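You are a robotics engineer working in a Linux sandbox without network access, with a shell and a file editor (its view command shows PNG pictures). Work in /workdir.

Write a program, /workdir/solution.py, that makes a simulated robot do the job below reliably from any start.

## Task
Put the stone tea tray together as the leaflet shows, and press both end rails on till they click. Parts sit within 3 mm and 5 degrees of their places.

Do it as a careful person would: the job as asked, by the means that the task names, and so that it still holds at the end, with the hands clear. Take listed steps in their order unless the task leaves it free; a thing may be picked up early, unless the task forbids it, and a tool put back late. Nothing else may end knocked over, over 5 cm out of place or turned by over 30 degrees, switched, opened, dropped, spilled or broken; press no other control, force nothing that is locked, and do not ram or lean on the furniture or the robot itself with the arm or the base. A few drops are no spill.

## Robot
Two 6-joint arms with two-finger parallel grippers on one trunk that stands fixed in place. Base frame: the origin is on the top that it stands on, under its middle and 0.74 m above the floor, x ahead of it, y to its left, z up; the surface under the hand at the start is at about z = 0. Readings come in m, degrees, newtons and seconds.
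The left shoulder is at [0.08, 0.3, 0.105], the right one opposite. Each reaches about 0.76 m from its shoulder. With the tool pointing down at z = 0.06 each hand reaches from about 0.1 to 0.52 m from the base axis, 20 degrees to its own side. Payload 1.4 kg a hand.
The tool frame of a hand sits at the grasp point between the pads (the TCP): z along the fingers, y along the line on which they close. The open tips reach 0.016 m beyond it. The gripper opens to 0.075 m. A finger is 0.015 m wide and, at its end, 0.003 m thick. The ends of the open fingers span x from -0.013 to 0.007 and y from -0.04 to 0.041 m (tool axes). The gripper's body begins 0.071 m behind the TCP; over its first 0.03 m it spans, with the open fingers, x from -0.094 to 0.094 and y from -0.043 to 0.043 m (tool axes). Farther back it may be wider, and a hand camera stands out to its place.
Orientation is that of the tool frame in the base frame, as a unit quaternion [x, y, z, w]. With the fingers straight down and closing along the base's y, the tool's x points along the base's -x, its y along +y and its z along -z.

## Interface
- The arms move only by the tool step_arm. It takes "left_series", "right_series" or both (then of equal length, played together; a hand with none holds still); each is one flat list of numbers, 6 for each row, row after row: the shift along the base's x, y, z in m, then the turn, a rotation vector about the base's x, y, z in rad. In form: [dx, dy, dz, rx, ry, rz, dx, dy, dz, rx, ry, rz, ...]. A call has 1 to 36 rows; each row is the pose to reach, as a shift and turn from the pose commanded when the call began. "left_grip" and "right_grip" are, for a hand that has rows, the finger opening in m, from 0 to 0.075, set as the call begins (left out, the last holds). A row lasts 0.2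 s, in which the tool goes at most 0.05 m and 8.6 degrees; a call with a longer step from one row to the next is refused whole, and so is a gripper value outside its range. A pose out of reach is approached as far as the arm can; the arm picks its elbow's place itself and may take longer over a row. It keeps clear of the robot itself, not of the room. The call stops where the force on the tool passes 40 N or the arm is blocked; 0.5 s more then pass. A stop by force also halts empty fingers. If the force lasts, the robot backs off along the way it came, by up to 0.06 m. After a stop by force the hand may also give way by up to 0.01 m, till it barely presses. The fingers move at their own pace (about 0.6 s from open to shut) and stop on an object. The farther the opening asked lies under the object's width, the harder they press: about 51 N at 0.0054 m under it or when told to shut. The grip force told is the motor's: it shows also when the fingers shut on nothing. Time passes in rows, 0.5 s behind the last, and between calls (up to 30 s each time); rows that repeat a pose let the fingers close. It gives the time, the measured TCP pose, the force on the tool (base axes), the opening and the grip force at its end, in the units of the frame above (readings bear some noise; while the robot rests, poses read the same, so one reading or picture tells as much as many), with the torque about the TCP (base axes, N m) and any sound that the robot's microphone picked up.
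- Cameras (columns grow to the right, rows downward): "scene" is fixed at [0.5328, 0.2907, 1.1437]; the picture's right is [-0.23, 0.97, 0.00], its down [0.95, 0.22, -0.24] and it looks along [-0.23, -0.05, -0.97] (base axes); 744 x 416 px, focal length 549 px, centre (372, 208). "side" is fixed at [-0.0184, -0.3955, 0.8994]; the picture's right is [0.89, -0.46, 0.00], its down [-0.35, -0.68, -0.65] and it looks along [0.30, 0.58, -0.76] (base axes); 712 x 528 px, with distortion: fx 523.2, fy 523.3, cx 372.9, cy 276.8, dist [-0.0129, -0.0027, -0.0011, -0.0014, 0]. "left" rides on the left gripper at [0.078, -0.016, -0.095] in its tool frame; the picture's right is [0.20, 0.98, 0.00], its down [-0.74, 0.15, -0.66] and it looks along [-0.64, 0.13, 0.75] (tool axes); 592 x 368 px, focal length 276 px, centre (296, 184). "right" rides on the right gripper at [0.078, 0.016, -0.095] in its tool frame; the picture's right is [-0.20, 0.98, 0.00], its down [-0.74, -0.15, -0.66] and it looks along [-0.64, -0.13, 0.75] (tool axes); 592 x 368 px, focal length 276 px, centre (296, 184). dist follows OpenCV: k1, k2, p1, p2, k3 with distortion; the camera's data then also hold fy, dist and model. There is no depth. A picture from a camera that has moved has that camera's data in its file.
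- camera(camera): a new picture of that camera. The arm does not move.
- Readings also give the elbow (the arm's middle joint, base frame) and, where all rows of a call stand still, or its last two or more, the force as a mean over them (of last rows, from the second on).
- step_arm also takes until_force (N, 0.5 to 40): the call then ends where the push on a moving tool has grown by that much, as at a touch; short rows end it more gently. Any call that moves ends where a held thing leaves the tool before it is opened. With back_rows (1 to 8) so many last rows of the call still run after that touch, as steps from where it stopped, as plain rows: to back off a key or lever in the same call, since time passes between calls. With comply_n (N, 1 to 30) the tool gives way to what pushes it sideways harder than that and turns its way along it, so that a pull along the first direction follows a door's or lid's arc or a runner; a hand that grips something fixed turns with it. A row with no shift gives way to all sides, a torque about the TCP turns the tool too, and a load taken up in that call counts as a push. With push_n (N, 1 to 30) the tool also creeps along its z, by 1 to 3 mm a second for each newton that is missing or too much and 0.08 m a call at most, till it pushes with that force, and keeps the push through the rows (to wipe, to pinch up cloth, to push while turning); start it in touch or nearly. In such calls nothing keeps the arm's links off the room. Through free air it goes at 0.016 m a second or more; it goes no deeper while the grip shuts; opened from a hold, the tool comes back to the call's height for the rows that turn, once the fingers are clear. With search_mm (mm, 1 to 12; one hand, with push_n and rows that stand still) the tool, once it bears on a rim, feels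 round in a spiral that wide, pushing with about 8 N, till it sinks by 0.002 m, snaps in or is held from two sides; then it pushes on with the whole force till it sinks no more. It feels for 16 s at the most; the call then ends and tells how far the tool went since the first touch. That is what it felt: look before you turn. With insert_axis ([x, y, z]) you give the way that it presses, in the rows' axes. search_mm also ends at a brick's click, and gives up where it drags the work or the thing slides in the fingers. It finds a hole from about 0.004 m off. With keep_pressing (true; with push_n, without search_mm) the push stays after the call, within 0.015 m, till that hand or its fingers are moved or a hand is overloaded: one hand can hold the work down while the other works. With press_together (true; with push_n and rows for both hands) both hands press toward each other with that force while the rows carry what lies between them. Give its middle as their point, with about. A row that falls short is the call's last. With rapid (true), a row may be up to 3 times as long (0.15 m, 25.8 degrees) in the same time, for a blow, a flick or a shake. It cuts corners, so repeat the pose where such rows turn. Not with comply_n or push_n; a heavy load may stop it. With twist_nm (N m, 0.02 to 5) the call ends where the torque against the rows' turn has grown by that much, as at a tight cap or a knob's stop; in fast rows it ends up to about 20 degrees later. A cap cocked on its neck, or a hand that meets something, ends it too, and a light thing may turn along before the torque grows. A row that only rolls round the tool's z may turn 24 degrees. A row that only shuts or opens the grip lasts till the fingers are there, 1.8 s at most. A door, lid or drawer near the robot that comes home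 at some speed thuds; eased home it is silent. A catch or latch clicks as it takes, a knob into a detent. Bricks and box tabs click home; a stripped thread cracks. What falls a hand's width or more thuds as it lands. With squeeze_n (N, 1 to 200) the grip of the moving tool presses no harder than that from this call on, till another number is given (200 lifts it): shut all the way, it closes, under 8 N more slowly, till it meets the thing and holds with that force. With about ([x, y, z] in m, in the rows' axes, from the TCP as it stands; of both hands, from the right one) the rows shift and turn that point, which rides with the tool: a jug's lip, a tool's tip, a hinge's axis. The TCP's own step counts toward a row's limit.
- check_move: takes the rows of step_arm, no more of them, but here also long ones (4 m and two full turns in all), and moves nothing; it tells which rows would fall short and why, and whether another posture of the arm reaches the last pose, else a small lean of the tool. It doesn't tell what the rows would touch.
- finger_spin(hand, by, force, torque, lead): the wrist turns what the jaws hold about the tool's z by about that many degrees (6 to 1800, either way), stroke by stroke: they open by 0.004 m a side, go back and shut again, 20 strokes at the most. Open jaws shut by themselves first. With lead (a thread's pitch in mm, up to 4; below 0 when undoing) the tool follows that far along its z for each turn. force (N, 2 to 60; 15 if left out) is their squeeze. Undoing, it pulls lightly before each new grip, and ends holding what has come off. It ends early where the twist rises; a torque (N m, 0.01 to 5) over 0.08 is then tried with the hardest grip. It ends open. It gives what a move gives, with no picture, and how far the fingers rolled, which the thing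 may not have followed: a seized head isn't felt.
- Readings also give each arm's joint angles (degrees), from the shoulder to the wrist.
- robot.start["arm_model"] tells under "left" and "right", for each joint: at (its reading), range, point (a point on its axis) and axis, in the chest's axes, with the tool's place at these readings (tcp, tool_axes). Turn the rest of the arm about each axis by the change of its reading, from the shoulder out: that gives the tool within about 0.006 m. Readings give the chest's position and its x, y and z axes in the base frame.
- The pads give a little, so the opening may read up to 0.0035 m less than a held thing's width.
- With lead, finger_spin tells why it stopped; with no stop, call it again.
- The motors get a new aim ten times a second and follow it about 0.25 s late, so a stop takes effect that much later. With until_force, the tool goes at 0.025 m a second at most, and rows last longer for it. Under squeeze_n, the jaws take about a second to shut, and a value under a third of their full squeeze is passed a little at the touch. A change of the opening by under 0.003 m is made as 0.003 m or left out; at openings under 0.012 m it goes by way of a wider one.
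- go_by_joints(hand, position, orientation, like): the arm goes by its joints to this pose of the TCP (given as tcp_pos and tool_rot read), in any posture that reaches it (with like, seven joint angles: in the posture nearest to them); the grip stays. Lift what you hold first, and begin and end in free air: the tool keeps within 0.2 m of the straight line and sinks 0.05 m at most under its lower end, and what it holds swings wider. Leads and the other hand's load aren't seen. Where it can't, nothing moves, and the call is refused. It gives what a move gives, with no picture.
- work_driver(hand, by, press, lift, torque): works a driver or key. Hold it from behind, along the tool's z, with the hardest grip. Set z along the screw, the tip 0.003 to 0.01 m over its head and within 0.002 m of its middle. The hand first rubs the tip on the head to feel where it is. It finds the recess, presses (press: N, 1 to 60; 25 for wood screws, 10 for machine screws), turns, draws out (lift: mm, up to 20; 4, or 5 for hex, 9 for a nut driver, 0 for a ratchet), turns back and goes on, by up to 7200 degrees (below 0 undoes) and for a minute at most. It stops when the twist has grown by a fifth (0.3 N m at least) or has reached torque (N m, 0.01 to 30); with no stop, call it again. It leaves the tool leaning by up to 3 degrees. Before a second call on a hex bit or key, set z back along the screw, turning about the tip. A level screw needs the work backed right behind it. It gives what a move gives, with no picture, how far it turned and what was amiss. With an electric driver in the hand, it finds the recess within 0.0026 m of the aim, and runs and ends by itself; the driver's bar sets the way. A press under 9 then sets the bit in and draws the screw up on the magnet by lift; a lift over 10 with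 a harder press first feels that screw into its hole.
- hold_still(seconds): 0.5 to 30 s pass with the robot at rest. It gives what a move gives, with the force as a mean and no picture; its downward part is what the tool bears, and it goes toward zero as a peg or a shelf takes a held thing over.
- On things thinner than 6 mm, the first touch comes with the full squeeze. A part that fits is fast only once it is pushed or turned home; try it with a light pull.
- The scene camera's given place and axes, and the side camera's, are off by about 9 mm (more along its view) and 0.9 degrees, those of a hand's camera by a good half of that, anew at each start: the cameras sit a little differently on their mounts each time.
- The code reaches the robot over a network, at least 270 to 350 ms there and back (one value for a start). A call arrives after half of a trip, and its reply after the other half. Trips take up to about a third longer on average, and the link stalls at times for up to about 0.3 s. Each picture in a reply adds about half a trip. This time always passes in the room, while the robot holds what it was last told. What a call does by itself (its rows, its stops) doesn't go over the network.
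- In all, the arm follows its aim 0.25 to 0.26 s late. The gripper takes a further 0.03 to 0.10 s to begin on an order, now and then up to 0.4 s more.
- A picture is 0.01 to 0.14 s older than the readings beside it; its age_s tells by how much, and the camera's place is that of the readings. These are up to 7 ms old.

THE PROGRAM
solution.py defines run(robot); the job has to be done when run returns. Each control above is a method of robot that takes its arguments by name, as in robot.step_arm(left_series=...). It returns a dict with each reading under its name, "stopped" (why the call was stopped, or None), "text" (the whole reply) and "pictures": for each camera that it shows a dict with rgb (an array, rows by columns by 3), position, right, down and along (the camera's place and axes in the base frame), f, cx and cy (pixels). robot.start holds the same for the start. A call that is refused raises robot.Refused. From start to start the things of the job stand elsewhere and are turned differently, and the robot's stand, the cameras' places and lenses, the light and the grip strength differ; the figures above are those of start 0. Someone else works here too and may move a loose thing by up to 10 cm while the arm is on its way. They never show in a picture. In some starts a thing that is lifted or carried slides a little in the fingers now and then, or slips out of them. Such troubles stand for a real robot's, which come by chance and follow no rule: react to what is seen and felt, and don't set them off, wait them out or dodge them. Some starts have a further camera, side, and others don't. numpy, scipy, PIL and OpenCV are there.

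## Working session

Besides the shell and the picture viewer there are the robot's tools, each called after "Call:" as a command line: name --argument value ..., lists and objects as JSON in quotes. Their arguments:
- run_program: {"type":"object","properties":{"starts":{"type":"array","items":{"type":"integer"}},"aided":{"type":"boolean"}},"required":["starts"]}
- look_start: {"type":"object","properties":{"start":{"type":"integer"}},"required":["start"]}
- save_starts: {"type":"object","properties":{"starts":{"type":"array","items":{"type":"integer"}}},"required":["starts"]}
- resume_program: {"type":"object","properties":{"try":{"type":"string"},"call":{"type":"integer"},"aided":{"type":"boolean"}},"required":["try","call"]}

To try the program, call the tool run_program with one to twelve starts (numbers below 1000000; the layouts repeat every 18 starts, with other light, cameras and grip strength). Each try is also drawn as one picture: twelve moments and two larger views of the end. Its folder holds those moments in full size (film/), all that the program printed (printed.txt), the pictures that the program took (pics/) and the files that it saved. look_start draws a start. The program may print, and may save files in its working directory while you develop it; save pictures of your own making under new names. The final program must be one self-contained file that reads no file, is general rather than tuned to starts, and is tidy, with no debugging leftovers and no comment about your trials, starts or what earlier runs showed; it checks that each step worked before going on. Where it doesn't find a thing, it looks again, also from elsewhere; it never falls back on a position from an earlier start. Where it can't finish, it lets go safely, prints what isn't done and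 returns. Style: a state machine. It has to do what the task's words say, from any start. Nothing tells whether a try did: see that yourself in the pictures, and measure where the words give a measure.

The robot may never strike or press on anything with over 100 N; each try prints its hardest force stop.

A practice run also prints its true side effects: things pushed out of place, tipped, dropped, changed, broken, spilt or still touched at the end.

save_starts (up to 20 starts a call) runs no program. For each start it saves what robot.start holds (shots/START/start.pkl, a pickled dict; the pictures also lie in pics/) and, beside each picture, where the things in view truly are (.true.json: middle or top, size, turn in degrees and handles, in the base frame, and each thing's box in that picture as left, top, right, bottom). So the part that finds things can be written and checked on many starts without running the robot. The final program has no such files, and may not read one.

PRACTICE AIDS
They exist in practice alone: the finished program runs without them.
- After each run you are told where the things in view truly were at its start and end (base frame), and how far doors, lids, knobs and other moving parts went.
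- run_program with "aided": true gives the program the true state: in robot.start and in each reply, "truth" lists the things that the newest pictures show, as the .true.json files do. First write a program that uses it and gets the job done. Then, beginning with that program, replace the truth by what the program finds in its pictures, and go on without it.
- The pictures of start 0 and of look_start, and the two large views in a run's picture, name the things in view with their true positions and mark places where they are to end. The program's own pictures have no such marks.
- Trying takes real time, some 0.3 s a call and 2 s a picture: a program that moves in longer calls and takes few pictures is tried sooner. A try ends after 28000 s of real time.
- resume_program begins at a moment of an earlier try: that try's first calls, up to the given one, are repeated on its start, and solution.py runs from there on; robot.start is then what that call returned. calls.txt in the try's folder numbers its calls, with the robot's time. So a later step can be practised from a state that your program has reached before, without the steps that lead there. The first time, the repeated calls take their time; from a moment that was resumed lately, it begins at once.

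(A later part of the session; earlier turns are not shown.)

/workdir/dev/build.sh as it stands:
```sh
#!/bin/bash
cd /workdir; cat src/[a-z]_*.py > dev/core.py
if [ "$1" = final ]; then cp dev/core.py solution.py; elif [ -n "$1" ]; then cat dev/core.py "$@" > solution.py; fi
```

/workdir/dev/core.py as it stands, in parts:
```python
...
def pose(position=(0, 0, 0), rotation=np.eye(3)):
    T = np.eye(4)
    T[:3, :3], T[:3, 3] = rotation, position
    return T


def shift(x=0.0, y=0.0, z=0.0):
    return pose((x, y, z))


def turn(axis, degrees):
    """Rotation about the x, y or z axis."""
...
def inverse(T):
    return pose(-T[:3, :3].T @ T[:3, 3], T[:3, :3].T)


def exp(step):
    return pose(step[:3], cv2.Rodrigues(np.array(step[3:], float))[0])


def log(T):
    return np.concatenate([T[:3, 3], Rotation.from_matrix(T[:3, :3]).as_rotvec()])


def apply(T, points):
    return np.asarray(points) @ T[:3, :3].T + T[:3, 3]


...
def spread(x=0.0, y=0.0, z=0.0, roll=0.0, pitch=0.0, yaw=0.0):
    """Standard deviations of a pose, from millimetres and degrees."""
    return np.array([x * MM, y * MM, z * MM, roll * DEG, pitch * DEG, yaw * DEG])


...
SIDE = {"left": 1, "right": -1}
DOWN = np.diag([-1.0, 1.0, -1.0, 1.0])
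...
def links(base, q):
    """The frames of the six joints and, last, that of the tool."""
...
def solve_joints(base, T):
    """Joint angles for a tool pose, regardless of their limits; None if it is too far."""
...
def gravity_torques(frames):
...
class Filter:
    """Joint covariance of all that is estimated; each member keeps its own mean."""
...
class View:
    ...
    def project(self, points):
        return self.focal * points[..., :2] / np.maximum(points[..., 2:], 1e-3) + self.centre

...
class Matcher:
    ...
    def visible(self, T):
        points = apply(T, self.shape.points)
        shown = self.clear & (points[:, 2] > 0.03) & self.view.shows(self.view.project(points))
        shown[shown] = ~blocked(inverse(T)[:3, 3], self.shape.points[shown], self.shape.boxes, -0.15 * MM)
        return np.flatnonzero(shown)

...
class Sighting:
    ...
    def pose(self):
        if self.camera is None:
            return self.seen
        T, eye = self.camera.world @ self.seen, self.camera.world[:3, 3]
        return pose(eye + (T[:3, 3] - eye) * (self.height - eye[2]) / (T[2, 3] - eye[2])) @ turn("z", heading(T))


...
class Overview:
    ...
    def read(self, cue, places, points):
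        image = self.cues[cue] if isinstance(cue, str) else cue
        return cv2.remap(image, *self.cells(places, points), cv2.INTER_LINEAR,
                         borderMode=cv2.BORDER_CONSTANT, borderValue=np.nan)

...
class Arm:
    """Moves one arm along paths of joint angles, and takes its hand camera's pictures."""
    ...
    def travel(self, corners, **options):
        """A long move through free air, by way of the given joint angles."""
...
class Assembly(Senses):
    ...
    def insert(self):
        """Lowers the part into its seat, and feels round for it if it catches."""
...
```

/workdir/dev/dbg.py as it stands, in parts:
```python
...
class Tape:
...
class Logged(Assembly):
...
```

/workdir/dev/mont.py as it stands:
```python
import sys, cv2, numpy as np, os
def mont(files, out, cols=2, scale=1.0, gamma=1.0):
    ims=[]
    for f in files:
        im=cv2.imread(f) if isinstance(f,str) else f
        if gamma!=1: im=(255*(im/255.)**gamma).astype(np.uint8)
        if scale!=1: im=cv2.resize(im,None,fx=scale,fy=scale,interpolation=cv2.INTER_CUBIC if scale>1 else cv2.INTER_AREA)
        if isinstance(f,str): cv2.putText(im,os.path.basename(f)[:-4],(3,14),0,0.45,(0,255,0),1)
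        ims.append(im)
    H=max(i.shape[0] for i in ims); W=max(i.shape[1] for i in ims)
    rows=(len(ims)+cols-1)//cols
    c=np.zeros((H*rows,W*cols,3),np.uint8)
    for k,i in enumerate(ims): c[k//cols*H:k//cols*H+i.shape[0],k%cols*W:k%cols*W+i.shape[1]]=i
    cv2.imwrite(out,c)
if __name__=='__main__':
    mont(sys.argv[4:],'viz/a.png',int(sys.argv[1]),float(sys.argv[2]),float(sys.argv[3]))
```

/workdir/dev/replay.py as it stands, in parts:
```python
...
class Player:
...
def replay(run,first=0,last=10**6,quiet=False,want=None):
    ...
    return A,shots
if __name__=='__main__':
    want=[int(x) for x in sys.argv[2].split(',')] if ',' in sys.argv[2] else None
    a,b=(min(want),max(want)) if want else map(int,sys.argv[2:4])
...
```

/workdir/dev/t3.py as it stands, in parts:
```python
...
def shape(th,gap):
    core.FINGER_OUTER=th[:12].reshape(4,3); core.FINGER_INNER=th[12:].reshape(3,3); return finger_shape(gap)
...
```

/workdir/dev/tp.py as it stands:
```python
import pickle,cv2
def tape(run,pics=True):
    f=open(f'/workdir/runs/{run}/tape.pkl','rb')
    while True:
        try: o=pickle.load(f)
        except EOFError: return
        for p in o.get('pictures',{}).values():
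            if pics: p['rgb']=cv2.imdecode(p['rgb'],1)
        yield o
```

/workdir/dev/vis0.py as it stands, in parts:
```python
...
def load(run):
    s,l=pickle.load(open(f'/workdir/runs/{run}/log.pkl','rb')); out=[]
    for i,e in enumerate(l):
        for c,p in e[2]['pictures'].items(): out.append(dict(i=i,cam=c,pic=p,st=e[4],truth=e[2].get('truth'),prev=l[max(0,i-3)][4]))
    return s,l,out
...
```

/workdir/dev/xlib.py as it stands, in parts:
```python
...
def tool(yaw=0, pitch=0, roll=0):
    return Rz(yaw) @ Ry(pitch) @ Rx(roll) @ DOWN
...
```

View /workdir/viz/a.png

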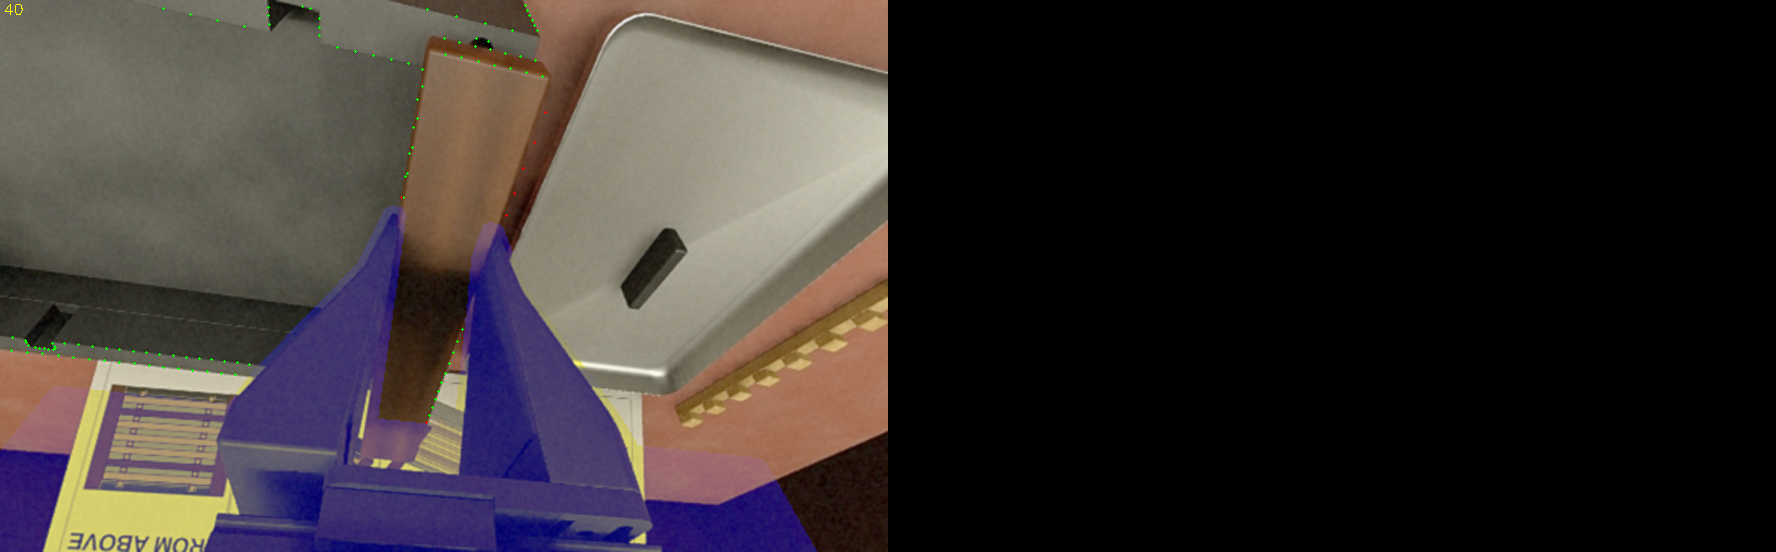

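```bash
cd /workdir && cat > dev/held.py <<'E'
"""held.py RUN a b NAME: true and estimated pose of the part per call"""
import sys; sys.path.insert(0,'/workdir/dev')
run,a,b,name=sys.argv[1],int(sys.argv[2]),int(sys.argv[3]),sys.argv[4]
from tp import tape
import numpy as np
from scipy.spatial.transform import Rotation as R
for n,o in enumerate(o for o in tape(run,False) if 'refused' not in o):
    if a<=n<=b:
        h=sys.argv[5] if len(sys.argv)>5 else 'left'
        p=np.array(o.get(h+'_tcp_pos',[0,0,0])); c=[t for t in o.get('truth',[]) if name in t['name']]
        t=min(c,key=lambda t:np.linalg.norm(t['centre']-p)) if c else None
        print(n,o['call'][0],p, np.round(np.degrees(np.arcsin(R.from_quat(o[h+'_tool_rot']).as_matrix()[2,:2])),1) if h+'_tool_rot' in o else '',o.get(h+'_finger_gap'),t and (t['centre'],t['foot_top_z'],t['yaw'],t['tilt']))
E
python3 dev/held.py 014_start5 27 64 "end rail"
```

```text
27 step_arm [0.1874 0.3366 0.0325] [-0.4 -2.3] 0.042 ([0.206, 0.297, 0.015], [0.003, 0.026], 24.0, 0)
28 camera [0 0 0]  None ([0.154, 0.055, 0.015], [0.003, 0.026], 0.0, 0)
29 step_arm [0.1877 0.3367 0.0328] [-0.5 -2.3] 0.029 ([0.207, 0.297, 0.015], [0.003, 0.027], 24.0, 0)
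30 step_arm [0.1876 0.3364 0.0581] [-0.5 -2.1] 0.029 ([0.206, 0.297, 0.04], [0.029, 0.052], 24.0, 0)
31 step_arm [0.3418 0.2956 0.1037] [ 1.4 -1.6] 0.029 ([0.387, 0.295, 0.085], [0.073, 0.097], 89.0, 0)
32 camera [0 0 0]  None ([0.154, 0.055, 0.015], [0.003, 0.026], 0.0, 0)
33 step_arm [0.3427 0.2943 0.0906] [-2.9 -1.2] 0.029 ([0.389, 0.295, 0.076], [0.057, 0.095], 89.0, 4)
34 camera [0 0 0]  None ([0.154, 0.055, 0.015], [0.003, 0.026], 0.0, 0)
35 step_arm [0.3431 0.2953 0.0886] [-3.  -1.2] 0.029 ([0.389, 0.296, 0.074], [0.055, 0.094], 90.0, 4)
36 camera [0 0 0]  None ([0.154, 0.055, 0.015], [0.003, 0.026], 0.0, 0)
37 step_arm [0.3438 0.2946 0.0886] [-3.1 -1. ] 0.029 ([0.39, 0.296, 0.074], [0.055, 0.094], 90.0, 5)
38 camera [0 0 0]  None ([0.154, 0.055, 0.015], [0.003, 0.026], 0.0, 0)
39 step_arm [0.3435 0.2942 0.0891] [-3.4 -1. ] 0.029 ([0.389, 0.295, 0.075], [0.055, 0.095], 90.0, 5)
40 camera [0 0 0]  None ([0.154, 0.055, 0.015], [0.003, 0.026], 0.0, 0)
41 step_arm [0.3443 0.295  0.0851] [-2.2 -1. ] 0.029 ([0.39, 0.295, 0.069], [0.054, 0.084], 89.0, 2)
42 step_arm [0.3449 0.2956 0.0827] [-2.8 -1. ] 0.029 ([0.39, 0.295, 0.066], [0.054, 0.078], 89.0, 1)
43 step_arm [0.3448 0.2957 0.0837] [-3. -1.] 0.029 ([0.39, 0.295, 0.066], [0.054, 0.078], 89.0, 1)
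44 step_arm [0.3443 0.2931 0.0823] [-4.5  1.1] 0.029 ([0.39, 0.295, 0.066], [0.054, 0.078], 89.0, 3)
45 step_arm [0.3443 0.2929 0.0822] [-4.5  1.1] 0.029 ([0.39, 0.295, 0.066], [0.054, 0.078], 89.0, 3)
46 step_arm [0.3389 0.2891 0.1002] [-2.9 -0.3] 0.029 ([0.384, 0.29, 0.082], [0.067, 0.097], 90.0, 2)
47 step_arm [0.3345 0.2876 0.0902] [ 0.9 -2.8] 0.029 ([0.378, 0.287, 0.069], [0.047, 0.09], 89.0, 6)
48 go_by_joints [0.3384 0.2928 0.0981] [ 0.2 -1.1] 0.029 ([0.382, 0.292, 0.077], [0.057, 0.097], 89.0, 5)
49 camera [0 0 0]  None ([0.154, 0.055, 0.015], [0.003, 0.026], 0.0, 0)
50 step_arm [0.3416 0.2966 0.091 ] [-7.8 -0.6] 0.029 ([0.388, 0.297, 0.077], [0.06, 0.095], 89.0, 3)
51 camera [0 0 0]  None ([0.154, 0.055, 0.015], [0.003, 0.026], 0.0, 0)
52 step_arm [0.3409 0.2931 0.088 ] [-7.6 -1.1] 0.029 ([0.387, 0.293, 0.074], [0.057, 0.091], 89.0, 3)
53 camera [0 0 0]  None ([0.154, 0.055, 0.015], [0.003, 0.026], 0.0, 0)
54 step_arm [0.3421 0.2949 0.092 ] [-8.7 -0.7] 0.029 ([0.389, 0.294, 0.079], [0.06, 0.098], 89.0, 4)
55 camera [0 0 0]  None ([0.154, 0.055, 0.015], [0.003, 0.026], 0.0, 0)
56 step_arm [0.3417 0.2962 0.092 ] [-8.6 -0.7] 0.029 ([0.388, 0.296, 0.079], [0.06, 0.098], 89.0, 4)
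57 camera [0 0 0]  None ([0.154, 0.055, 0.015], [0.003, 0.026], 0.0, 0)
58 step_arm [0.342  0.2954 0.0923] [-8.7 -0.7] 0.029 ([0.389, 0.296, 0.079], [0.06, 0.098], 89.0, 4)
59 camera [0 0 0]  None ([0.154, 0.055, 0.015], [0.003, 0.026], 0.0, 0)
60 step_arm [0.3416 0.2949 0.0924] [-8.6 -0.7] 0.029 ([0.388, 0.295, 0.079], [0.06, 0.098], 89.0, 4)
61 camera [0 0 0]  None ([0.154, 0.055, 0.015], [0.003, 0.026], 0.0, 0)
62 step_arm [0.3414 0.2953 0.0802] [-6.2 -0.6] 0.029 ([0.387, 0.295, 0.065], [0.051, 0.08], 89.0, 2)
63 step_arm [0.3416 0.2957 0.0722] [-6.5 -0.7] 0.029 ([0.388, 0.295, 0.057], [0.044, 0.07], 89.0, 1)
64 step_arm [0.3415 0.2961 0.0724] [-6.5 -0.5] 0.029 ([0.388, 0.295, 0.057], [0.044, 0.07], 89.0, 1)
```

```bash
cd /workdir && cat > dev/zoom.py <<'E'
"""zoom.py RUN n1,n2 x0 y0 x1 y1 [scale]: prior (cyan) and fitted (red) model edges of the part"""
import sys; sys.argv0=list(sys.argv); sys.path.insert(0,'/workdir/dev')
import os
run=sys.argv[1]; want=[int(x) for x in sys.argv[2].split(',')]; x0,y0,x1,y1=map(int,sys.argv[3:7]); sc=int(sys.argv[7]) if len(sys.argv)>7 else 4
src=open('/workdir/dev/replay.py').read().split("if __name__=='__main__':\n    want")[0]
exec(src)
A,shots=replay(run,min(want),max(want),True,want); ims=[]
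for n,(v,ms) in shots.items():
    im=(255*(v.image[y0:y1,x0:x1,::-1].clip(0,255)/255.)**.65).astype('u1'); im=cv2.resize(im,None,fx=sc,fy=sc,interpolation=cv2.INTER_CUBIC)
    m=ms[0]
    def dots(px,c):
        for p in px: cv2.circle(im,tuple((((p-(x0,y0))+.5)*sc-.5).round().astype(int).tolist()),2,c,-1)
    dots(v.project(apply(m.predicted,m.shape.points[m.visible(m.predicted)])),(255,255,0))
    if hasattr(m,'detail'):
        ch,px,nn,found,miss,ag,J=m.detail; dots(px+nn*(found-miss)[:,None],(0,0,255))
    cv2.putText(im,str(n),(3,14),0,.5,(0,255,255),1); ims.append(im)
mont(ims,'/workdir/viz/a.png',len(ims) if len(ims)<4 else 3)
E
python3 dev/zoom.py 014_start5 28,32,40 240 0 400 300 3
```

```text
Traceback (most recent call last):
  File "/workdir/dev/zoom.py", line 7, in <module>
    A,shots=replay(run,min(want),max(want),True,want); ims=[]
            ~~~~~~^^^^^^^^^^^^^^^^^^^^^^^^^^^^^^^^^^^
  File "<string>", line 38, in replay
  File "<string>", line 16, in __init__
  File "<string>", line 7, in tape
FileNotFoundError: [Errno 2] No such file or directory: '/workdir/runs/<function run at 0x7f6d7e6c4a40>/tape.pkl'
```

View /workdir/viz/a.png

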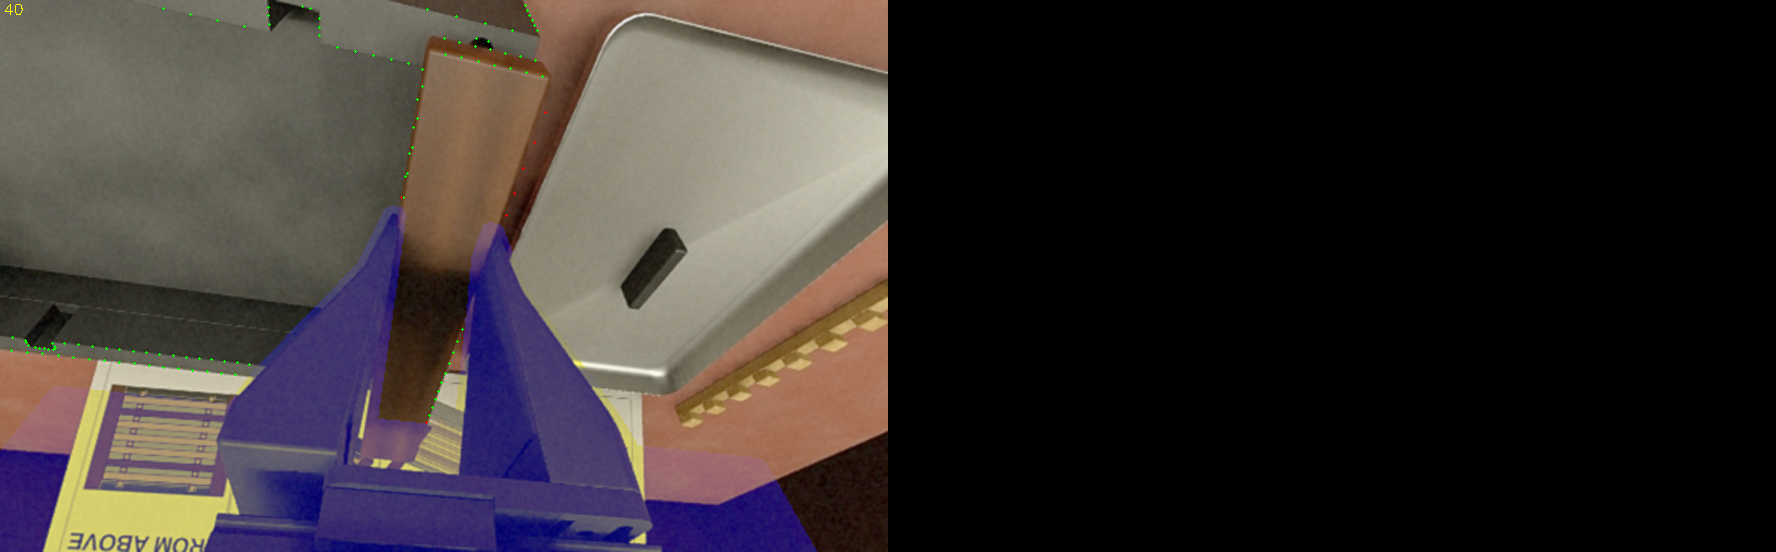

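```bash
cd /workdir && sed -i 's/^run=sys.argv\[1\]/RUN=sys.argv[1]/; s/replay(run,min/replay(RUN,min/' dev/zoom.py && python3 dev/zoom.py 014_start5 28,32,40 240 0 400 300 3
```

```text
(no output)
```

View /workdir/viz/a.png

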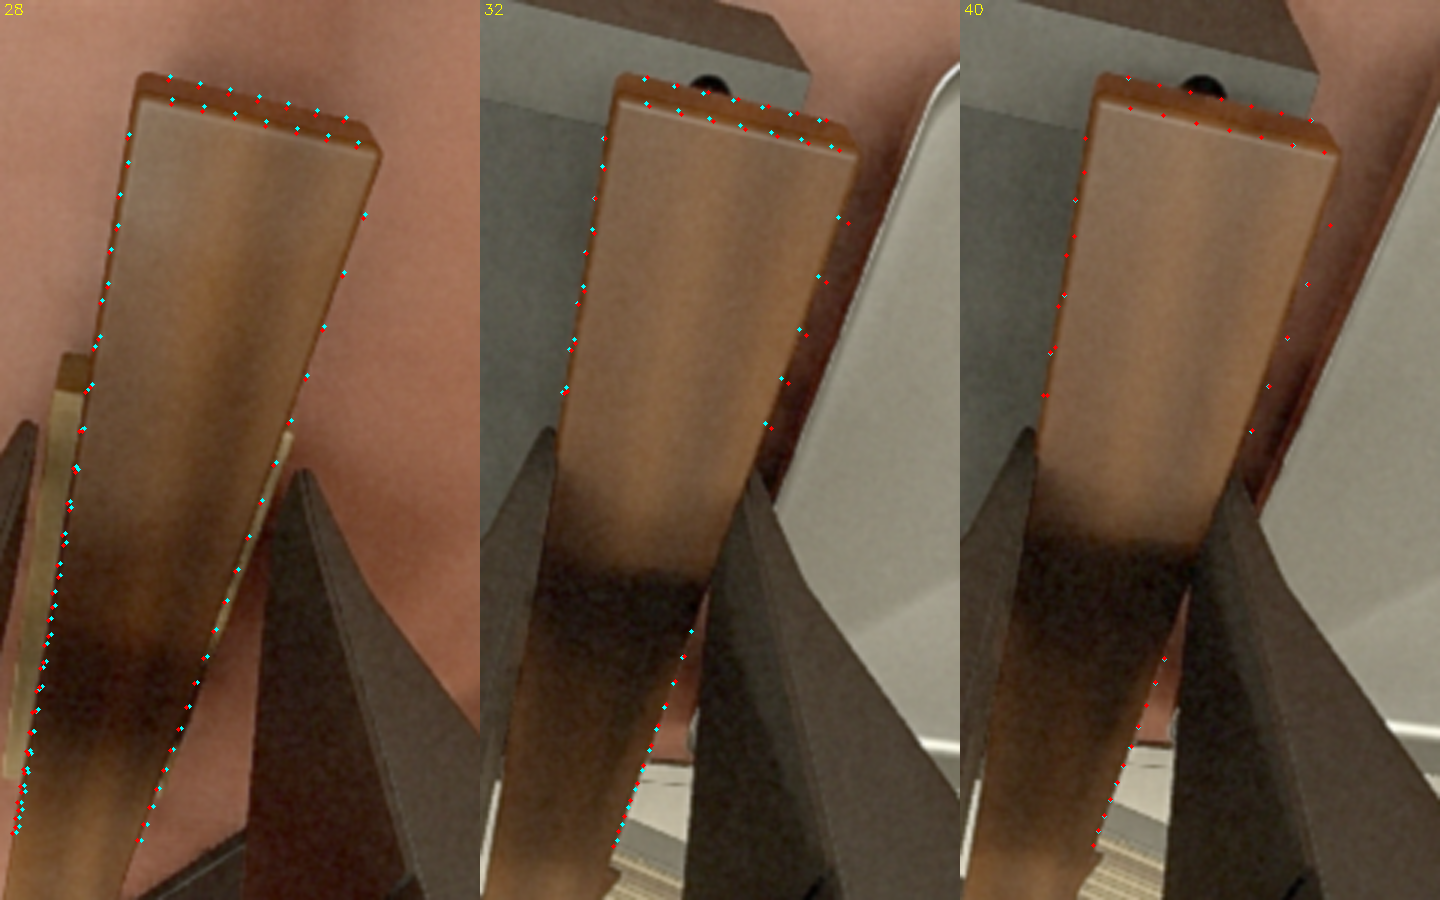

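```bash
cd /workdir && cat > /tmp/coll.py <<'E'
import sys; sys.path.insert(0,'/workdir/dev')
RUN=sys.argv[1]
exec(open('/workdir/dev/replay.py').read().split("if __name__=='__main__':\n    want")[0])
recs=[]
_note=Arm.note
def note(a,reply,path,yielding=False):
    q0=a.tool.q; known=a.aim_known; _note(a,reply,path,yielding)
    recs.append(dict(n=a.robot.n,hand=a.hand,q0=q0,q1=a.tool.q,path=np.array(path),force=reply[a.hand+'_force'],known=known and a.aim_known,gap=a.gap,g=gravity_torques(a.tool.frames),state=STATE[0]))
Arm.note=note
STATE=['']
_say=Tape.say
def say(s,*a):
    if len(a)==1 and str(a[0]).isupper(): STATE[0]=a[0]
Tape.say=say
t=Tape(Player(RUN,10**6),False); A=Logged(t)
try: A.run()
except End: pass
pickle.dump(recs,open(f'/tmp/recs_{RUN}.pkl','wb')); print(RUN,len(recs))
E
nproc; for r in 013_start2 013_start5 013_start11 014_start3 014_start5 014_start11; do python3 /tmp/coll.py $r 2>&1 | tail -1 & done; wait
```

```text
2
014_start3 74
014_start5 96
014_start11 79
013_start5 137
013_start11 242
013_start2 277
```

```bash
cd /workdir && cat > /tmp/an.py <<'E'
import pickle,numpy as np,sys
np.set_printoptions(precision=2,suppress=True,linewidth=200)
F=np.array([0.22,0.6,0.4,0.2,0.38,0.2])
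for run in ['013_start2','013_start5','013_start11','014_start3','014_start5']:
    R=pickle.load(open(f'/tmp/recs_{run}.pkl','rb'))
    rows=[]
    for r in R:
        if r['hand']!='left' or not r['known'] or len(r['path'])<5 or r['state'] in('INSERT','PRESS','SET_ASIDE') or abs(r['force'][2])>3: continue
        p=r['path']; ext=p[-4]; s=np.sign(p[-4]-p[-1]); moved=(r['q1']-r['q0'])*s>0.12
        big=np.abs(r['q1']-r['q0']).max()>15
        rows.append((r['n'],s,moved,r['q1']-ext,big,r['g'],r['q1']))
    print(run)
    for j in range(6):
        o=''
        for big in (0,1):
          for sg in (1,-1):
            y=np.array([x[3][j] for x in rows if x[2][j] and x[1][j]==sg and x[4]==big]); o+=' | %s%+d n%3d %.2f±%.2f'%('B' if big else 's',sg,len(y),y.mean(),y.std())
        print('  J',j+1,o)
    if run=='013_start2':
        for x in rows:
            if 340<x[0]<385 or 150<x[0]<175: print(x[0],'B' if x[4] else ' ',' '.join('%s%5.2f'%('+' if s>0 else '-',y+s*f) if m else '   .  ' for s,m,y,f in zip(x[1],x[2],x[3],F)),x[6].round())
E
python3 /tmp/an.py 2>/dev/null
```

```text
013_start2
  J 1  | s+1 n 21 -0.25±0.10 | s-1 n 16 0.23±0.08 | B+1 n  8 -0.32±0.13 | B-1 n  5 0.28±0.07
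  J 2  | s+1 n 27 -0.59±0.24 | s-1 n 31 0.82±0.24 | B+1 n 17 -0.52±0.21 | B-1 n  6 0.73±0.18
  J 3  | s+1 n 37 -0.30±0.23 | s-1 n 23 0.48±0.28 | B+1 n 20 -0.32±0.20 | B-1 n  4 0.46±0.16
  J 4  | s+1 n 21 -0.34±0.20 | s-1 n 43 0.30±0.20 | B+1 n  2 -0.32±0.02 | B-1 n 21 0.25±0.17
  J 5  | s+1 n 23 -0.44±0.19 | s-1 n 11 0.29±0.09 | B+1 n  4 -0.57±0.12 | B-1 n  5 0.53±0.08
  J 6  | s+1 n  9 -0.16±0.16 | s-1 n 21 0.24±0.12 | B+1 n  7 -0.30±0.15 | B-1 n  2 0.04±0.00
152      .      .   --0.14    .      .   --0.05 [-20.  20.  90.  67.  -2. -80.]
154      .   +-0.02    .      .      .      .   [-20.  22.  90.  67.  -2. -80.]
159   +-0.21 - 0.13 --0.11 + 0.02 +-0.19 - 0.34 [-14.  20.  83.  78.  13. -85.]
161 B    .      .      .   --0.13    .      .   [-55.  35.  67.  77.  -2.  53.]
163   +-0.04 + 0.27 --0.73 - 0.52    .   --0.04 [-47.  49.  54.  76.  -2.  45.]
165      .      .   + 0.18 - 0.26    .      .   [-47.  49.  55.  76.  -2.  45.]
167      .      .   +-0.38 - 0.66    .   --0.07 [-47.  49.  59.  71.  -2.  45.]
169      .      .      .      .      .      .   [-47.  49.  59.  71.  -2.  45.]
171      .      .   + 0.31 --0.04    .      .   [-47.  49.  60.  70.  -2.  45.]
174      .   - 0.22 - 0.17 +-0.18    .      .   [-47.  48.  55.  76.  -2.  45.]
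342      .      .      .   --0.06    .   - 0.05 [-23.   4. 110.  62.  -2. -76.]
344   --0.07    .      .      .      .      .   [-24.   4. 110.  62.  -2. -76.]
346   +-0.15    .      .      .      .      .   [-24.   4. 110.  62.  -2. -76.]
348      .   + 0.28    .      .      .      .   [-24.   6. 110.  62.  -2. -76.]
353   + 0.16 - 0.24 --0.10 +-0.28 +-0.24 - 0.11 [-16.   4. 103.  75.  12. -83.]
355 B    .   --0.13 +-0.02    .      .      .   [ 35. -28. 130.  77.  -2. -37.]
357 B + 0.17    .      .      .      .      .   [100. -16.  96.  84.  -0.  -0.]
359 B    .      .      .      .      .      .   [-22.   1.  98.  82.   5. -33.]
360 B    .   + 0.54 +-0.25 - 0.23    .      .   [-78.  10. 102.  77.   8. -48.]
362 B    .      .   + 0.10 --0.04    .      .   [-72.   0. 121.  56.  -1. -26.]
364   + 0.03 + 0.13 - 0.17 +-0.21    .      .   [-72.   1. 120.  57.  -1. -26.]
366      .   + 0.10 + 0.02 - 0.25    .   --0.04 [-72.   3. 123.  53.  -1. -26.]
369      .   - 0.11 - 0.26 +-0.33    .      .   [-71.   1. 119.  58.  -1. -26.]
370 B    .   + 0.12    .      .      .      .   [  7.  15.  92.  72.  -2. -16.]
372   + 0.05 - 0.20 + 0.43 --0.06    .      .   [  7.  13.  97.  67.  -2. -16.]
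374   - 0.05    .      .   --0.33 + 0.14 + 0.09 [  7.  13.  97.  67.  -2. -16.]
376      .      .      .   +-0.06    .      .   [  7.  13.  97.  67.  -2. -16.]
378      .      .      .      .      .      .   [  7.  13.  97.  67.  -2. -16.]
380   - 0.04    .      .      .      .      .   [  6.  13.  97.  67.  -2. -16.]
382      .   +-0.42    .      .      .      .   [  6.  15.  97.  67.  -2. -16.]
013_start5
  J 1  | s+1 n  6 -0.31±0.11 | s-1 n 10 0.28±0.10 | B+1 n  4 -0.20±0.06 | B-1 n  4 0.27±0.09
  J 2  | s+1 n 18 -0.69±0.37 | s-1 n 12 0.64±0.29 | B+1 n  7 -0.75±0.20 | B-1 n  3 0.64±0.02
  J 3  | s+1 n 18 -0.19±0.26 | s-1 n 12 0.49±0.38 | B+1 n  7 -0.18±0.25 | B-1 n  6 0.66±0.31
  J 4  | s+1 n  8 -0.24±0.37 | s-1 n 21 0.22±0.29 | B+1 n  4 -0.43±0.06 | B-1 n 10 0.06±0.11
  J 5  | s+1 n  9 -0.46±0.21 | s-1 n  6 0.59±0.16 | B+1 n  4 -0.44±0.02 | B-1 n  5 0.51±0.14
  J 6  | s+1 n  9 -0.19±0.16 | s-1 n  7 0.18±0.14 | B+1 n  6 -0.34±0.15 | B-1 n  4 0.19±0.08
013_start11
  J 1  | s+1 n 16 -0.30±0.08 | s-1 n 13 0.29±0.09 | B+1 n  6 -0.41±0.13 | B-1 n  4 0.42±0.08
  J 2  | s+1 n 21 -0.63±0.15 | s-1 n 22 0.89±0.31 | B+1 n 15 -0.62±0.18 | B-1 n  7 0.95±0.43
  J 3  | s+1 n 28 -0.29±0.22 | s-1 n 20 0.41±0.31 | B+1 n 17 -0.32±0.15 | B-1 n  6 0.28±0.46
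  J 4  | s+1 n 19 -0.25±0.24 | s-1 n 25 0.21±0.22 | B+1 n  5 -0.18±0.43 | B-1 n 17 0.25±0.20
  J 5  | s+1 n 15 -0.38±0.10 | s-1 n  7 0.33±0.06 | B+1 n  8 -0.53±0.11 | B-1 n  3 0.56±0.16
  J 6  | s+1 n  8 -0.22±0.10 | s-1 n  8 0.16±0.15 | B+1 n  5 -0.30±0.11 | B-1 n  6 0.25±0.10
014_start3
  J 1  | s+1 n  3 -0.27±0.02 | s-1 n  2 0.27±0.00 | B+1 n  4 -0.30±0.06 | B-1 n  2 0.30±0.03
  J 2  | s+1 n  6 -0.49±0.20 | s-1 n  5 0.81±0.27 | B+1 n  5 -0.54±0.08 | B-1 n  2 0.90±0.01
  J 3  | s+1 n  9 -0.47±0.30 | s-1 n  5 0.53±0.10 | B+1 n  6 -0.37±0.25 | B-1 n  2 0.35±0.14
  J 4  | s+1 n  4 -0.13±0.12 | s-1 n 10 0.55±0.38 | B+1 n  1 -0.08±0.00 | B-1 n  6 0.23±0.11
  J 5  | s+1 n  1 -0.47±0.00 | s-1 n  1 0.48±0.00 | B+1 n  3 -0.47±0.10 | B-1 n  3 0.50±0.05
  J 6  | s+1 n  1 -0.25±0.00 | s-1 n  4 0.15±0.07 | B+1 n  4 -0.28±0.09 | B-1 n  3 0.40±0.08
014_start5
  J 1  | s+1 n  5 -0.21±0.10 | s-1 n  5 0.25±0.05 | B+1 n  4 -0.25±0.12 | B-1 n  2 0.30±0.02
  J 2  | s+1 n  6 -0.62±0.45 | s-1 n  7 0.55±0.29 | B+1 n  7 -0.52±0.14 | B-1 n  2 0.61±0.07
  J 3  | s+1 n 11 -0.51±0.29 | s-1 n  3 0.36±0.11 | B+1 n  6 -0.42±0.15 | B-1 n  3 0.64±0.13
  J 4  | s+1 n  3 -0.05±0.09 | s-1 n 14 0.75±0.66 | B+1 n  2 -0.24±0.09 | B-1 n  6 0.33±0.15
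  J 5  | s+1 n  6 -0.34±0.15 | s-1 n  3 0.33±0.16 | B+1 n  3 -0.56±0.17 | B-1 n  3 0.57±0.17
  J 6  | s+1 n  4 -0.10±0.06 | s-1 n  4 0.08±0.07 | B+1 n  3 -0.27±0.01 | B-1 n  3 0.20±0.14
```

```bash
cd /workdir && cat > /tmp/exp2.py <<'E'
import pickle
def run(robot):
    F = Filter(); arms = [Arm(robot, F, h) for h in SIDE]; rnd = np.random.default_rng(1); out = []
    FR = Arm.FRICTION
    def both(paths, tag):
        k = {}
        for a, path in zip(arms, paths):
            start = links(a.base, a.aim)[6]; poses = [links(a.base, q)[6] for q in path]
            k[a.hand + '_series'] = np.ravel([np.concatenate([T[:3, 3] - start[:3, 3], log(T @ inverse(start))[3:]]) for T in poses]).tolist()
        r = robot.step_arm(**k)
        for a, path in zip(arms, paths):
            q0 = a.tool.q; p = [a.aim, *path]; a.note(r, p); out.append(dict(tag=tag, hand=a.hand, q0=q0, q1=a.tool.q, path=np.array(p)))
    for R, z in ((0.3, 0.11), (0.42, 0.1)):
        home = [solve_joints(a.base, a.base @ shift(R, 0, z - 0.105) @ turn('z', 20) @ DOWN) for a in arms]
        for a, h in zip(arms, home): a.travel([h])
        for n in (1, 2, 3, 6):
            for s in (1, -1):
                both([[h - s * 3 * FR] * 3 + [h] * 2 for h in home], ('pre', n, s))
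                both([[h + s * 2 * FR] * n + [h] for h in home], ('pulse', n, s))
        for m in 'ABCD':
            for i in range(8):
                step = rnd.normal(size=6) * spread(1, 1, 1, .2, .2, .2) + np.array([0, 0, (0, 0.012)[i in (2, 3, 4)], 0, 0, 0])
                goals = [solve_joints(a.base, pose(step[:3]) @ links(a.base, h)[6] @ exp([0, 0, 0, *step[3:]])) for a, h in zip(arms, home)]
                paths = []
                for a, g in zip(arms, goals):
                    d = np.sign(g - a.tool.q) * FR; mid = (g + a.tool.q) / 2 + d
                    sh = {'A': (1, 1, 1, .5, 0), 'B': (1, 1, 1, 1, 1, 1, 0), 'C': (2, 2, -1.7, -1.7, 1.4, 1.4, -1.1, -1.1, .8, .8, 0), 'D': (-2.5, -2.5, 0, 1, 1, 1, 1, 0)}[m]
                    if m == 'D': d = FR
                    paths.append([mid] + [g + x * d for x in sh])
                both(paths, (m, i, R))
    pickle.dump(out, open('out.pkl', 'wb'))
E
dev/build.sh /tmp/exp2.py
```

```text
(no output)
```

Call:
run_program --starts '[5,40]'

```text
start 5: the program ran to its end; ended at 198 s after 102 calls; force stops 0; side effects: none; picture: runs/015_start5/film.png
truly, at the start (base frame, m): stone tea tray middle [0.387, 0.176, 0.027], turned -90.0 degrees; drip pan middle [0.398, 0.428, 0.01], turned 0.0 degrees; notched bearer middle [0.469, 0.573, 0.01], turned -99.0 degrees; notched bearer middle [0.244, 0.636, 0.01], turned 148.0 degrees; pale slat middle [0.39, -0.051, 0.007], turned 5.0 degrees; dark slat middle [0.452, -0.356, 0.007], turned 156.0 degrees; pale slat middle [0.365, 0.012, 0.007], turned -2.0 degrees; pale slat middle [0.364, -0.274, 0.007], turned -1.0 degrees; pale slat middle [0.356, -0.13, 0.007], turned 6.0 degrees; dark slat middle [0.37, -0.177, 0.007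], turned 0.0 degrees; pale slat middle [0.495, -0.218, 0.007], turned -174.0 degrees; end rail middle [0.206, 0.297, 0.015], turned 24.0 degrees; end rail middle [0.154, 0.055, 0.015], turned 0.0 degrees; rail block middle [0.206, 0.297, 0.007], turned -66.0 degrees; tea tray leaflet middle [0.64, 0.297, 0.133], turned -88.0 degrees; rail block middle [0.154, 0.055, 0.007], turned -90.0 degrees
truly, at the end (base frame, m): stone tea tray middle [0.417, 0.173, 0.027], turned -92.0 degrees; drip pan middle [0.398, 0.428, 0.01], turned 0.0 degrees; notched bearer middle [0.469, 0.573, 0.01], turned -99.0 degrees; notched bearer middle [0.244, 0.636, 0.01], turned 148.0 degrees; pale slat middle [0.39, -0.051, 0.007], turned 5.0 degrees; dark slat middle [0.452, -0.356, 0.007], turned 156.0 degrees; pale slat middle [0.365, 0.012, 0.007], turned -2.0 degrees; pale slat middle [0.364, -0.274, 0.007], turned -1.0 degrees; pale slat middle [0.356, -0.13, 0.007], turned 6.0 degrees; dark slat middle [0.37, -0.177, 0.007], turned 0.0 degrees; pale slat middle [0.495, -0.218, 0.007], turned -174.0 degrees; end rail middle [0.206, 0.297, 0.015], turned 24.0 degrees; end rail middle [0.154, 0.055, 0.015], turned 0.0 degrees; tea tray leaflet middle [0.64, 0.297, 0.133], turned -88.0 degrees; rail block middle [0.206, 0.297, 0.007], turned -66.0 degrees; yellow tea caddy middle [0.37, -0.67, 0.017], turned -90.0 degrees

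start 40: the program ran to its end; ended at 182 s after 102 calls; force stops 0; side effects: none; picture: runs/015_start40/film.png
truly, at the start (base frame, m): stone tea tray middle [0.408, 0.098, 0.027], turned -8.0 degrees; drip pan middle [0.386, 0.345, 0.01], turned 4.0 degrees; notched bearer middle [0.392, 0.468, 0.01], turned -86.0 degrees; notched bearer middle [0.328, 0.538, 0.01], turned 109.0 degrees; pale slat middle [0.397, -0.147, 0.007], turned -4.0 degrees; dark slat middle [0.366, -0.244, 0.007], turned -5.0 degrees; pale slat middle [0.399, -0.061, 0.007], turned -4.0 degrees; pale slat middle [0.397, -0.448, 0.007], turned 152.0 degrees; pale slat middle [0.392, -0.195, 0.007], turned 1.0 degrees; dark slat middle [0.443, -0.296, 0.007], turned -1.0 degrees; pale slat middle [0.451, -0.354, 0.007], turned 2.0 degrees; end rail middle [0.22, 0.189, 0.015], turned 2.0 degrees; end rail middle [0.145, 0.123, 0.012], turned 172.0 degrees; rail block middle [0.22, 0.189, 0.007], turned -88.0 degrees; rail block middle [0.215, -0.055, 0.007], turned -90.0 degrees; tea tray leaflet middle [0.684, 0.065, 0.133], turned -91.0 degrees
truly, at the end (base frame, m): stone tea tray middle [0.408, 0.098, 0.027], turned -8.0 degrees; drip pan middle [0.386, 0.345, 0.01], turned 4.0 degrees; notched bearer middle [0.392, 0.468, 0.01], turned -86.0 degrees; notched bearer middle [0.328, 0.538, 0.01], turned 109.0 degrees; pale slat middle [0.397, -0.147, 0.007], turned -4.0 degrees; dark slat middle [0.366, -0.244, 0.007], turned -5.0 degrees; pale slat middle [0.399, -0.061, 0.007], turned -4.0 degrees; pale slat middle [0.397, -0.448, 0.007], turned 152.0 degrees; pale slat middle [0.392, -0.195, 0.007], turned 1.0 degrees; dark slat middle [0.443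, -0.296, 0.007], turned -1.0 degrees; pale slat middle [0.451, -0.354, 0.007], turned 2.0 degrees; end rail middle [0.22, 0.189, 0.015], turned 2.0 degrees; end rail middle [0.145, 0.123, 0.012], turned 172.0 degrees; rail block middle [0.22, 0.189, 0.007], turned -88.0 degrees; tea tray leaflet middle [0.684, 0.065, 0.133], turned -91.0 degrees; rail block middle [0.215, -0.055, 0.007], turned -90.0 degrees
```

```bash
cd /workdir; cat > /tmp/an2.py <<'E'
import pickle,numpy as np
np.set_printoptions(precision=2,suppress=True,linewidth=200)
F=np.array([0.22,0.6,0.4,0.2,0.38,0.2])
for run in ('015_start5','015_start40'):
  O=pickle.load(open(f'runs/{run}/out.pkl','rb'))
  for hand in ('left','right'):
    R=[o for o in O if o['hand']==hand]; print(run,hand)
    if run=='015_start5' and hand=='left':
      for o in R:
        if o['tag'][0] in('pre','pulse'): print('  ',o['tag'],o['q1']-o['path'][-1])
    for m in 'ABCD':
      for r in (0.3,0.42):
        E=np.array([o['q1']-o['path'][-1] for o in R if o['tag'][0]==m and o['tag'][2]==r]); print('  ',m,r,'mean',E.mean(0),'sd',E.std(0))
E
python3 /tmp/an2.py
```

```text
015_start5 left
   ('pre', 1, 1) [-0.21 -0.78  0.31 -0.31 -0.19 -0.08]
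   ('pulse', 1, 1) [-0.04  0.19  0.41  0.11  0.19  0.03]
   ('pre', 1, -1) [0.26 0.71 0.62 0.2  0.19 0.03]
   ('pulse', 1, -1) [ 0.13 -0.46  0.14 -0.1  -0.17 -0.28]
   ('pre', 2, 1) [-0.11 -0.53 -0.31  0.11 -0.2  -0.18]
   ('pulse', 2, 1) [ 0.07  0.5   0.1   0.5  -0.01  0.02]
   ('pre', 2, -1) [0.06 1.01 0.21 0.4  0.29 0.33]
   ('pulse', 2, -1) [-0.1  -0.52 -0.5   0.01 -0.29  0.02]
   ('pre', 3, 1) [-0.16 -0.57 -0.6   0.06 -0.26 -0.38]
   ('pulse', 3, 1) [ 0.18  0.68  0.32  0.33  0.   -0.08]
   ('pre', 3, -1) [0.02 0.52 0.82 0.09 0.33 0.32]
   ('pulse', 3, -1) [-0.12 -0.61 -0.06 -0.06 -0.2   0.02]
   ('pre', 6, 1) [-0.24 -0.88  0.18 -0.34 -0.11 -0.17]
   ('pulse', 6, 1) [ 0.23  0.69  0.27  0.17  0.13 -0.08]
   ('pre', 6, -1) [ 0.06  0.83  0.69 -0.04  0.29  0.13]
   ('pulse', 6, -1) [-0.22 -0.4  -0.49  0.01 -0.1   0.22]
   ('pre', 1, 1) [-0.31 -2.23  3.55 -2.01 -0.22 -0.03]
   ('pulse', 1, 1) [-0.3  -2.23  3.56 -1.98 -0.21 -0.03]
   ('pre', 1, -1) [ 0.13 -1.45  4.33 -2.32  0.5   0.17]
   ('pulse', 1, -1) [ 0.06 -1.52  2.84 -2.22 -0.19 -0.23]
   ('pre', 2, 1) [-0.39 -2.24  1.42 -1.75 -0.81 -0.23]
   ('pulse', 2, 1) [-0.42 -2.32  1.44 -1.82 -0.72 -0.23]
   ('pre', 2, -1) [-0.06 -2.21  3.64 -1.94 -0.2  -0.03]
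   ('pulse', 2, -1) [-0.14 -1.7   2.46 -1.92 -0.33 -0.12]
   ('pre', 3, 1) [-0.36 -1.82  1.82 -1.85 -0.7  -0.23]
   ('pulse', 3, 1) [-0.22 -2.02  2.56 -2.   -0.28 -0.14]
   ('pre', 3, -1) [ 0.02 -1.96  3.67 -1.86  0.2  -0.03]
   ('pulse', 3, -1) [-0.   -1.87  3.27 -1.95  0.19  0.07]
   ('pre', 6, 1) [-0.03 -1.68  3.33 -2.07 -0.18  0.17]
   ('pulse', 6, 1) [ 0.05 -1.23  3.69 -1.88  0.51  0.17]
   ('pre', 6, -1) [ 0.42 -0.96  4.65 -2.18  0.49  0.47]
   ('pulse', 6, -1) [ 0.16 -1.38  3.25 -2.14  0.11  0.27]
   A 0.3 mean [ 0.    0.06  0.25 -0.14  0.   -0.01] sd [0.07 0.22 0.18 0.14 0.09 0.18]
   A 0.42 mean [ 0.11 -1.64  5.1  -3.32  0.12  0.05] sd [0.13 0.65 2.41 1.83 0.25 0.25]
   B 0.3 mean [ 0.   -0.    0.14 -0.02  0.03 -0.08] sd [0.07 0.11 0.24 0.12 0.08 0.08]
   B 0.42 mean [ 0.03 -2.17  5.06 -3.29 -0.04 -0.1 ] sd [0.12 1.23 3.33 2.24 0.19 0.41]
   C 0.3 mean [-0.04  0.08  0.07  0.02  0.03  0.03] sd [0.09 0.08 0.19 0.11 0.12 0.17]
   C 0.42 mean [-0.   -2.02  5.31 -3.44 -0.07  0.  ] sd [0.16 0.95 3.01 2.09 0.34 0.16]
   D 0.3 mean [-0.13  0.01  0.13  0.07  0.05  0.02] sd [0.1  0.21 0.18 0.14 0.08 0.07]
   D 0.42 mean [-0.15 -2.46  5.44 -3.66 -0.23 -0.05] sd [0.09 1.28 3.62 2.48 0.28 0.19]
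015_start5 right
   A 0.3 mean [ 0.01  0.1   0.04  0.07 -0.01 -0.09] sd [0.05 0.09 0.12 0.1  0.09 0.04]
   A 0.42 mean [ 0.01 -1.18  4.63 -3.1   0.09  0.08] sd [0.2  0.76 2.61 1.85 0.17 0.13]
   B 0.3 mean [ 0.01  0.    0.2  -0.09 -0.01 -0.09] sd [0.08 0.1  0.17 0.12 0.09 0.1 ]
   B 0.42 mean [-0.09 -1.86  5.08 -3.32  0.06 -0.06] sd [0.14 0.95 3.11 2.19 0.18 0.24]
   C 0.3 mean [ 0.02  0.21 -0.03 -0.08 -0.02  0.07] sd [0.1  0.1  0.12 0.16 0.09 0.14]
   C 0.42 mean [ 0.08 -2.18  5.41 -3.41  0.23 -0.07] sd [0.09 1.1  3.09 2.16 0.2  0.54]
   D 0.3 mean [-0.02 -0.03  0.13  0.01 -0.03 -0.06] sd [0.06 0.08 0.07 0.11 0.04 0.08]
   D 0.42 mean [-0.01 -2.42  5.54 -3.56 -0.13  0.05] sd [0.13 1.09 3.4  2.44 0.36 0.36]
015_start40 left
   A 0.3 mean [ 0.03  0.11  0.07  0.01  0.02 -0.07] sd [0.06 0.12 0.09 0.13 0.08 0.13]
   A 0.42 mean [ 0.03 -1.73  4.22 -3.1  -0.35 -0.19] sd [0.12 0.95 2.47 1.81 0.29 0.27]
   B 0.3 mean [ 0.04  0.07  0.08  0.02 -0.   -0.06] sd [0.09 0.11 0.13 0.11 0.06 0.11]
   B 0.42 mean [ 0.13 -1.82  4.94 -3.28 -0.02 -0.17] sd [0.12 1.08 3.27 2.29 0.23 0.27]
   C 0.3 mean [-0.06  0.1   0.15 -0.01  0.09  0.11] sd [0.08 0.13 0.12 0.1  0.09 0.11]
   C 0.42 mean [ 0.   -1.56  4.76 -3.2  -0.11 -0.06] sd [0.45 1.04 3.   2.13 0.22 0.23]
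   D 0.3 mean [-0.09 -0.08  0.24 -0.15  0.17 -0.04] sd [0.06 0.1  0.22 0.13 0.1  0.09]
   D 0.42 mean [-0.05 -1.92  5.28 -3.67 -0.25  0.1 ] sd [0.18 1.1  3.81 2.48 0.45 0.31]
015_start40 right
   A 0.3 mean [ 0.06  0.    0.14 -0.05 -0.07 -0.04] sd [0.08 0.14 0.18 0.16 0.06 0.1 ]
   A 0.42 mean [ 0.04 -2.8   7.14 -4.75  0.02 -0.06] sd [0.12 0.88 2.42 1.93 0.15 0.24]
   B 0.3 mean [ 0.01 -0.    0.16 -0.07  0.06 -0.  ] sd [0.07 0.11 0.16 0.11 0.11 0.08]
   B 0.42 mean [-0.02 -2.77  7.27 -4.83 -0.    0.08] sd [0.11 1.05 3.23 2.24 0.19 0.17]
   C 0.3 mean [ 0.03 -0.01  0.16 -0.08  0.03  0.06] sd [0.1  0.15 0.26 0.12 0.14 0.1 ]
   C 0.42 mean [ 0.03 -2.52  7.41 -4.91 -0.01 -0.1 ] sd [0.05 1.02 3.14 2.06 0.18 0.18]
   D 0.3 mean [-0.06  0.07  0.16  0.06 -0.02  0.03] sd [0.06 0.24 0.14 0.2  0.1  0.11]
   D 0.42 mean [ 0.04 -2.78  7.91 -5.18  0.09 -0.08] sd [0.11 1.21 3.53 2.47 0.19 0.24]
```

```bash
cd /workdir && python3 - <<'E'
import pickle,json,glob,numpy as np
for s in range(0,36,1):
    st=pickle.load(open(f'shots/{s}/start.pkl','rb')); p=st['pictures']['scene']
    print(s,np.round(p['position'],2),int(p['f']),p['rgb'].shape[:2],end=' | ' if s%3<2 else '\n')
E
python3 dev/replay.py 013_start2 358,407 | tail -1; python3 - <<'E'
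import sys; sys.path.insert(0,'/workdir/dev')
from tp import tape
for n,o in enumerate(tape('014_start5',False)):
    if n==76: print({k:o[k] for k in o if 'heard' in k or 'sound' in k})
E
```

```text
0 [0.53 0.29 1.14] 549 (416, 744) | 1 [-0.21  0.1   1.49] 571 (416, 744) | 2 [0.02 0.28 1.2 ] 534 (416, 744)
3 [0.1  0.42 1.14] 455 (416, 744) | 4 [0.13 0.38 1.12] 381 (416, 744) | 5 [ 0.22 -0.03  1.2 ] 356 (416, 744)
6 [-0.05 -0.26  1.24] 476 (416, 744) | 7 [-0.02  0.27  1.18] 543 (416, 744) | 8 [0.12 0.2  1.16] 571 (416, 744)
9 [0.02 0.14 1.16] 519 (416, 744) | 10 [0.04 0.2  1.17] 571 (416, 744) | 11 [0.28 0.1  1.24] 303 (416, 744)
12 [0.1  0.14 1.23] 473 (416, 744) | 13 [-0.19  0.38  1.43] 571 (416, 744) | 14 [0.06 0.21 1.17] 571 (416, 744)
15 [0.46 0.31 1.22] 571 (416, 744) | 16 [0.23 0.01 1.23] 293 (416, 744) | 17 [0.05 0.12 1.23] 485 (416, 744)
18 [-0.11  0.26  1.45] 571 (416, 744) | 19 [0.06 0.14 1.21] 365 (416, 744) | 20 [0.04 0.34 1.19] 533 (416, 744)
21 [0.07 0.18 1.17] 571 (416, 744) | 22 [0.07 0.19 1.15] 520 (416, 744) | 23 [0.44 0.24 1.21] 571 (416, 744)
24 [-0.02 -0.27  1.25] 455 (416, 744) | 25 [0.46 0.36 1.22] 400 (416, 744) | 26 [-0.05  0.45  1.45] 571 (416, 744)
27 [-0.04  0.13  1.14] 535 (416, 744) | 28 [0.51 0.41 1.19] 398 (416, 744) | 29 [0.39 0.47 1.56] 406 (416, 744)
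30 [-0.14  0.24  1.53] 571 (416, 744) | 31 [ 0.12 -0.08  1.15] 379 (416, 744) | 32 [0.45 0.05 1.19] 397 (416, 744)
33 [0.06 0.08 1.19] 445 (416, 744) | 34 [0.08 0.24 1.22] 526 (416, 744) | 35 [0.22 0.3  1.26] 508 (416, 744)
choose: no end rail is in sight
{'heard': 'snap'}
```

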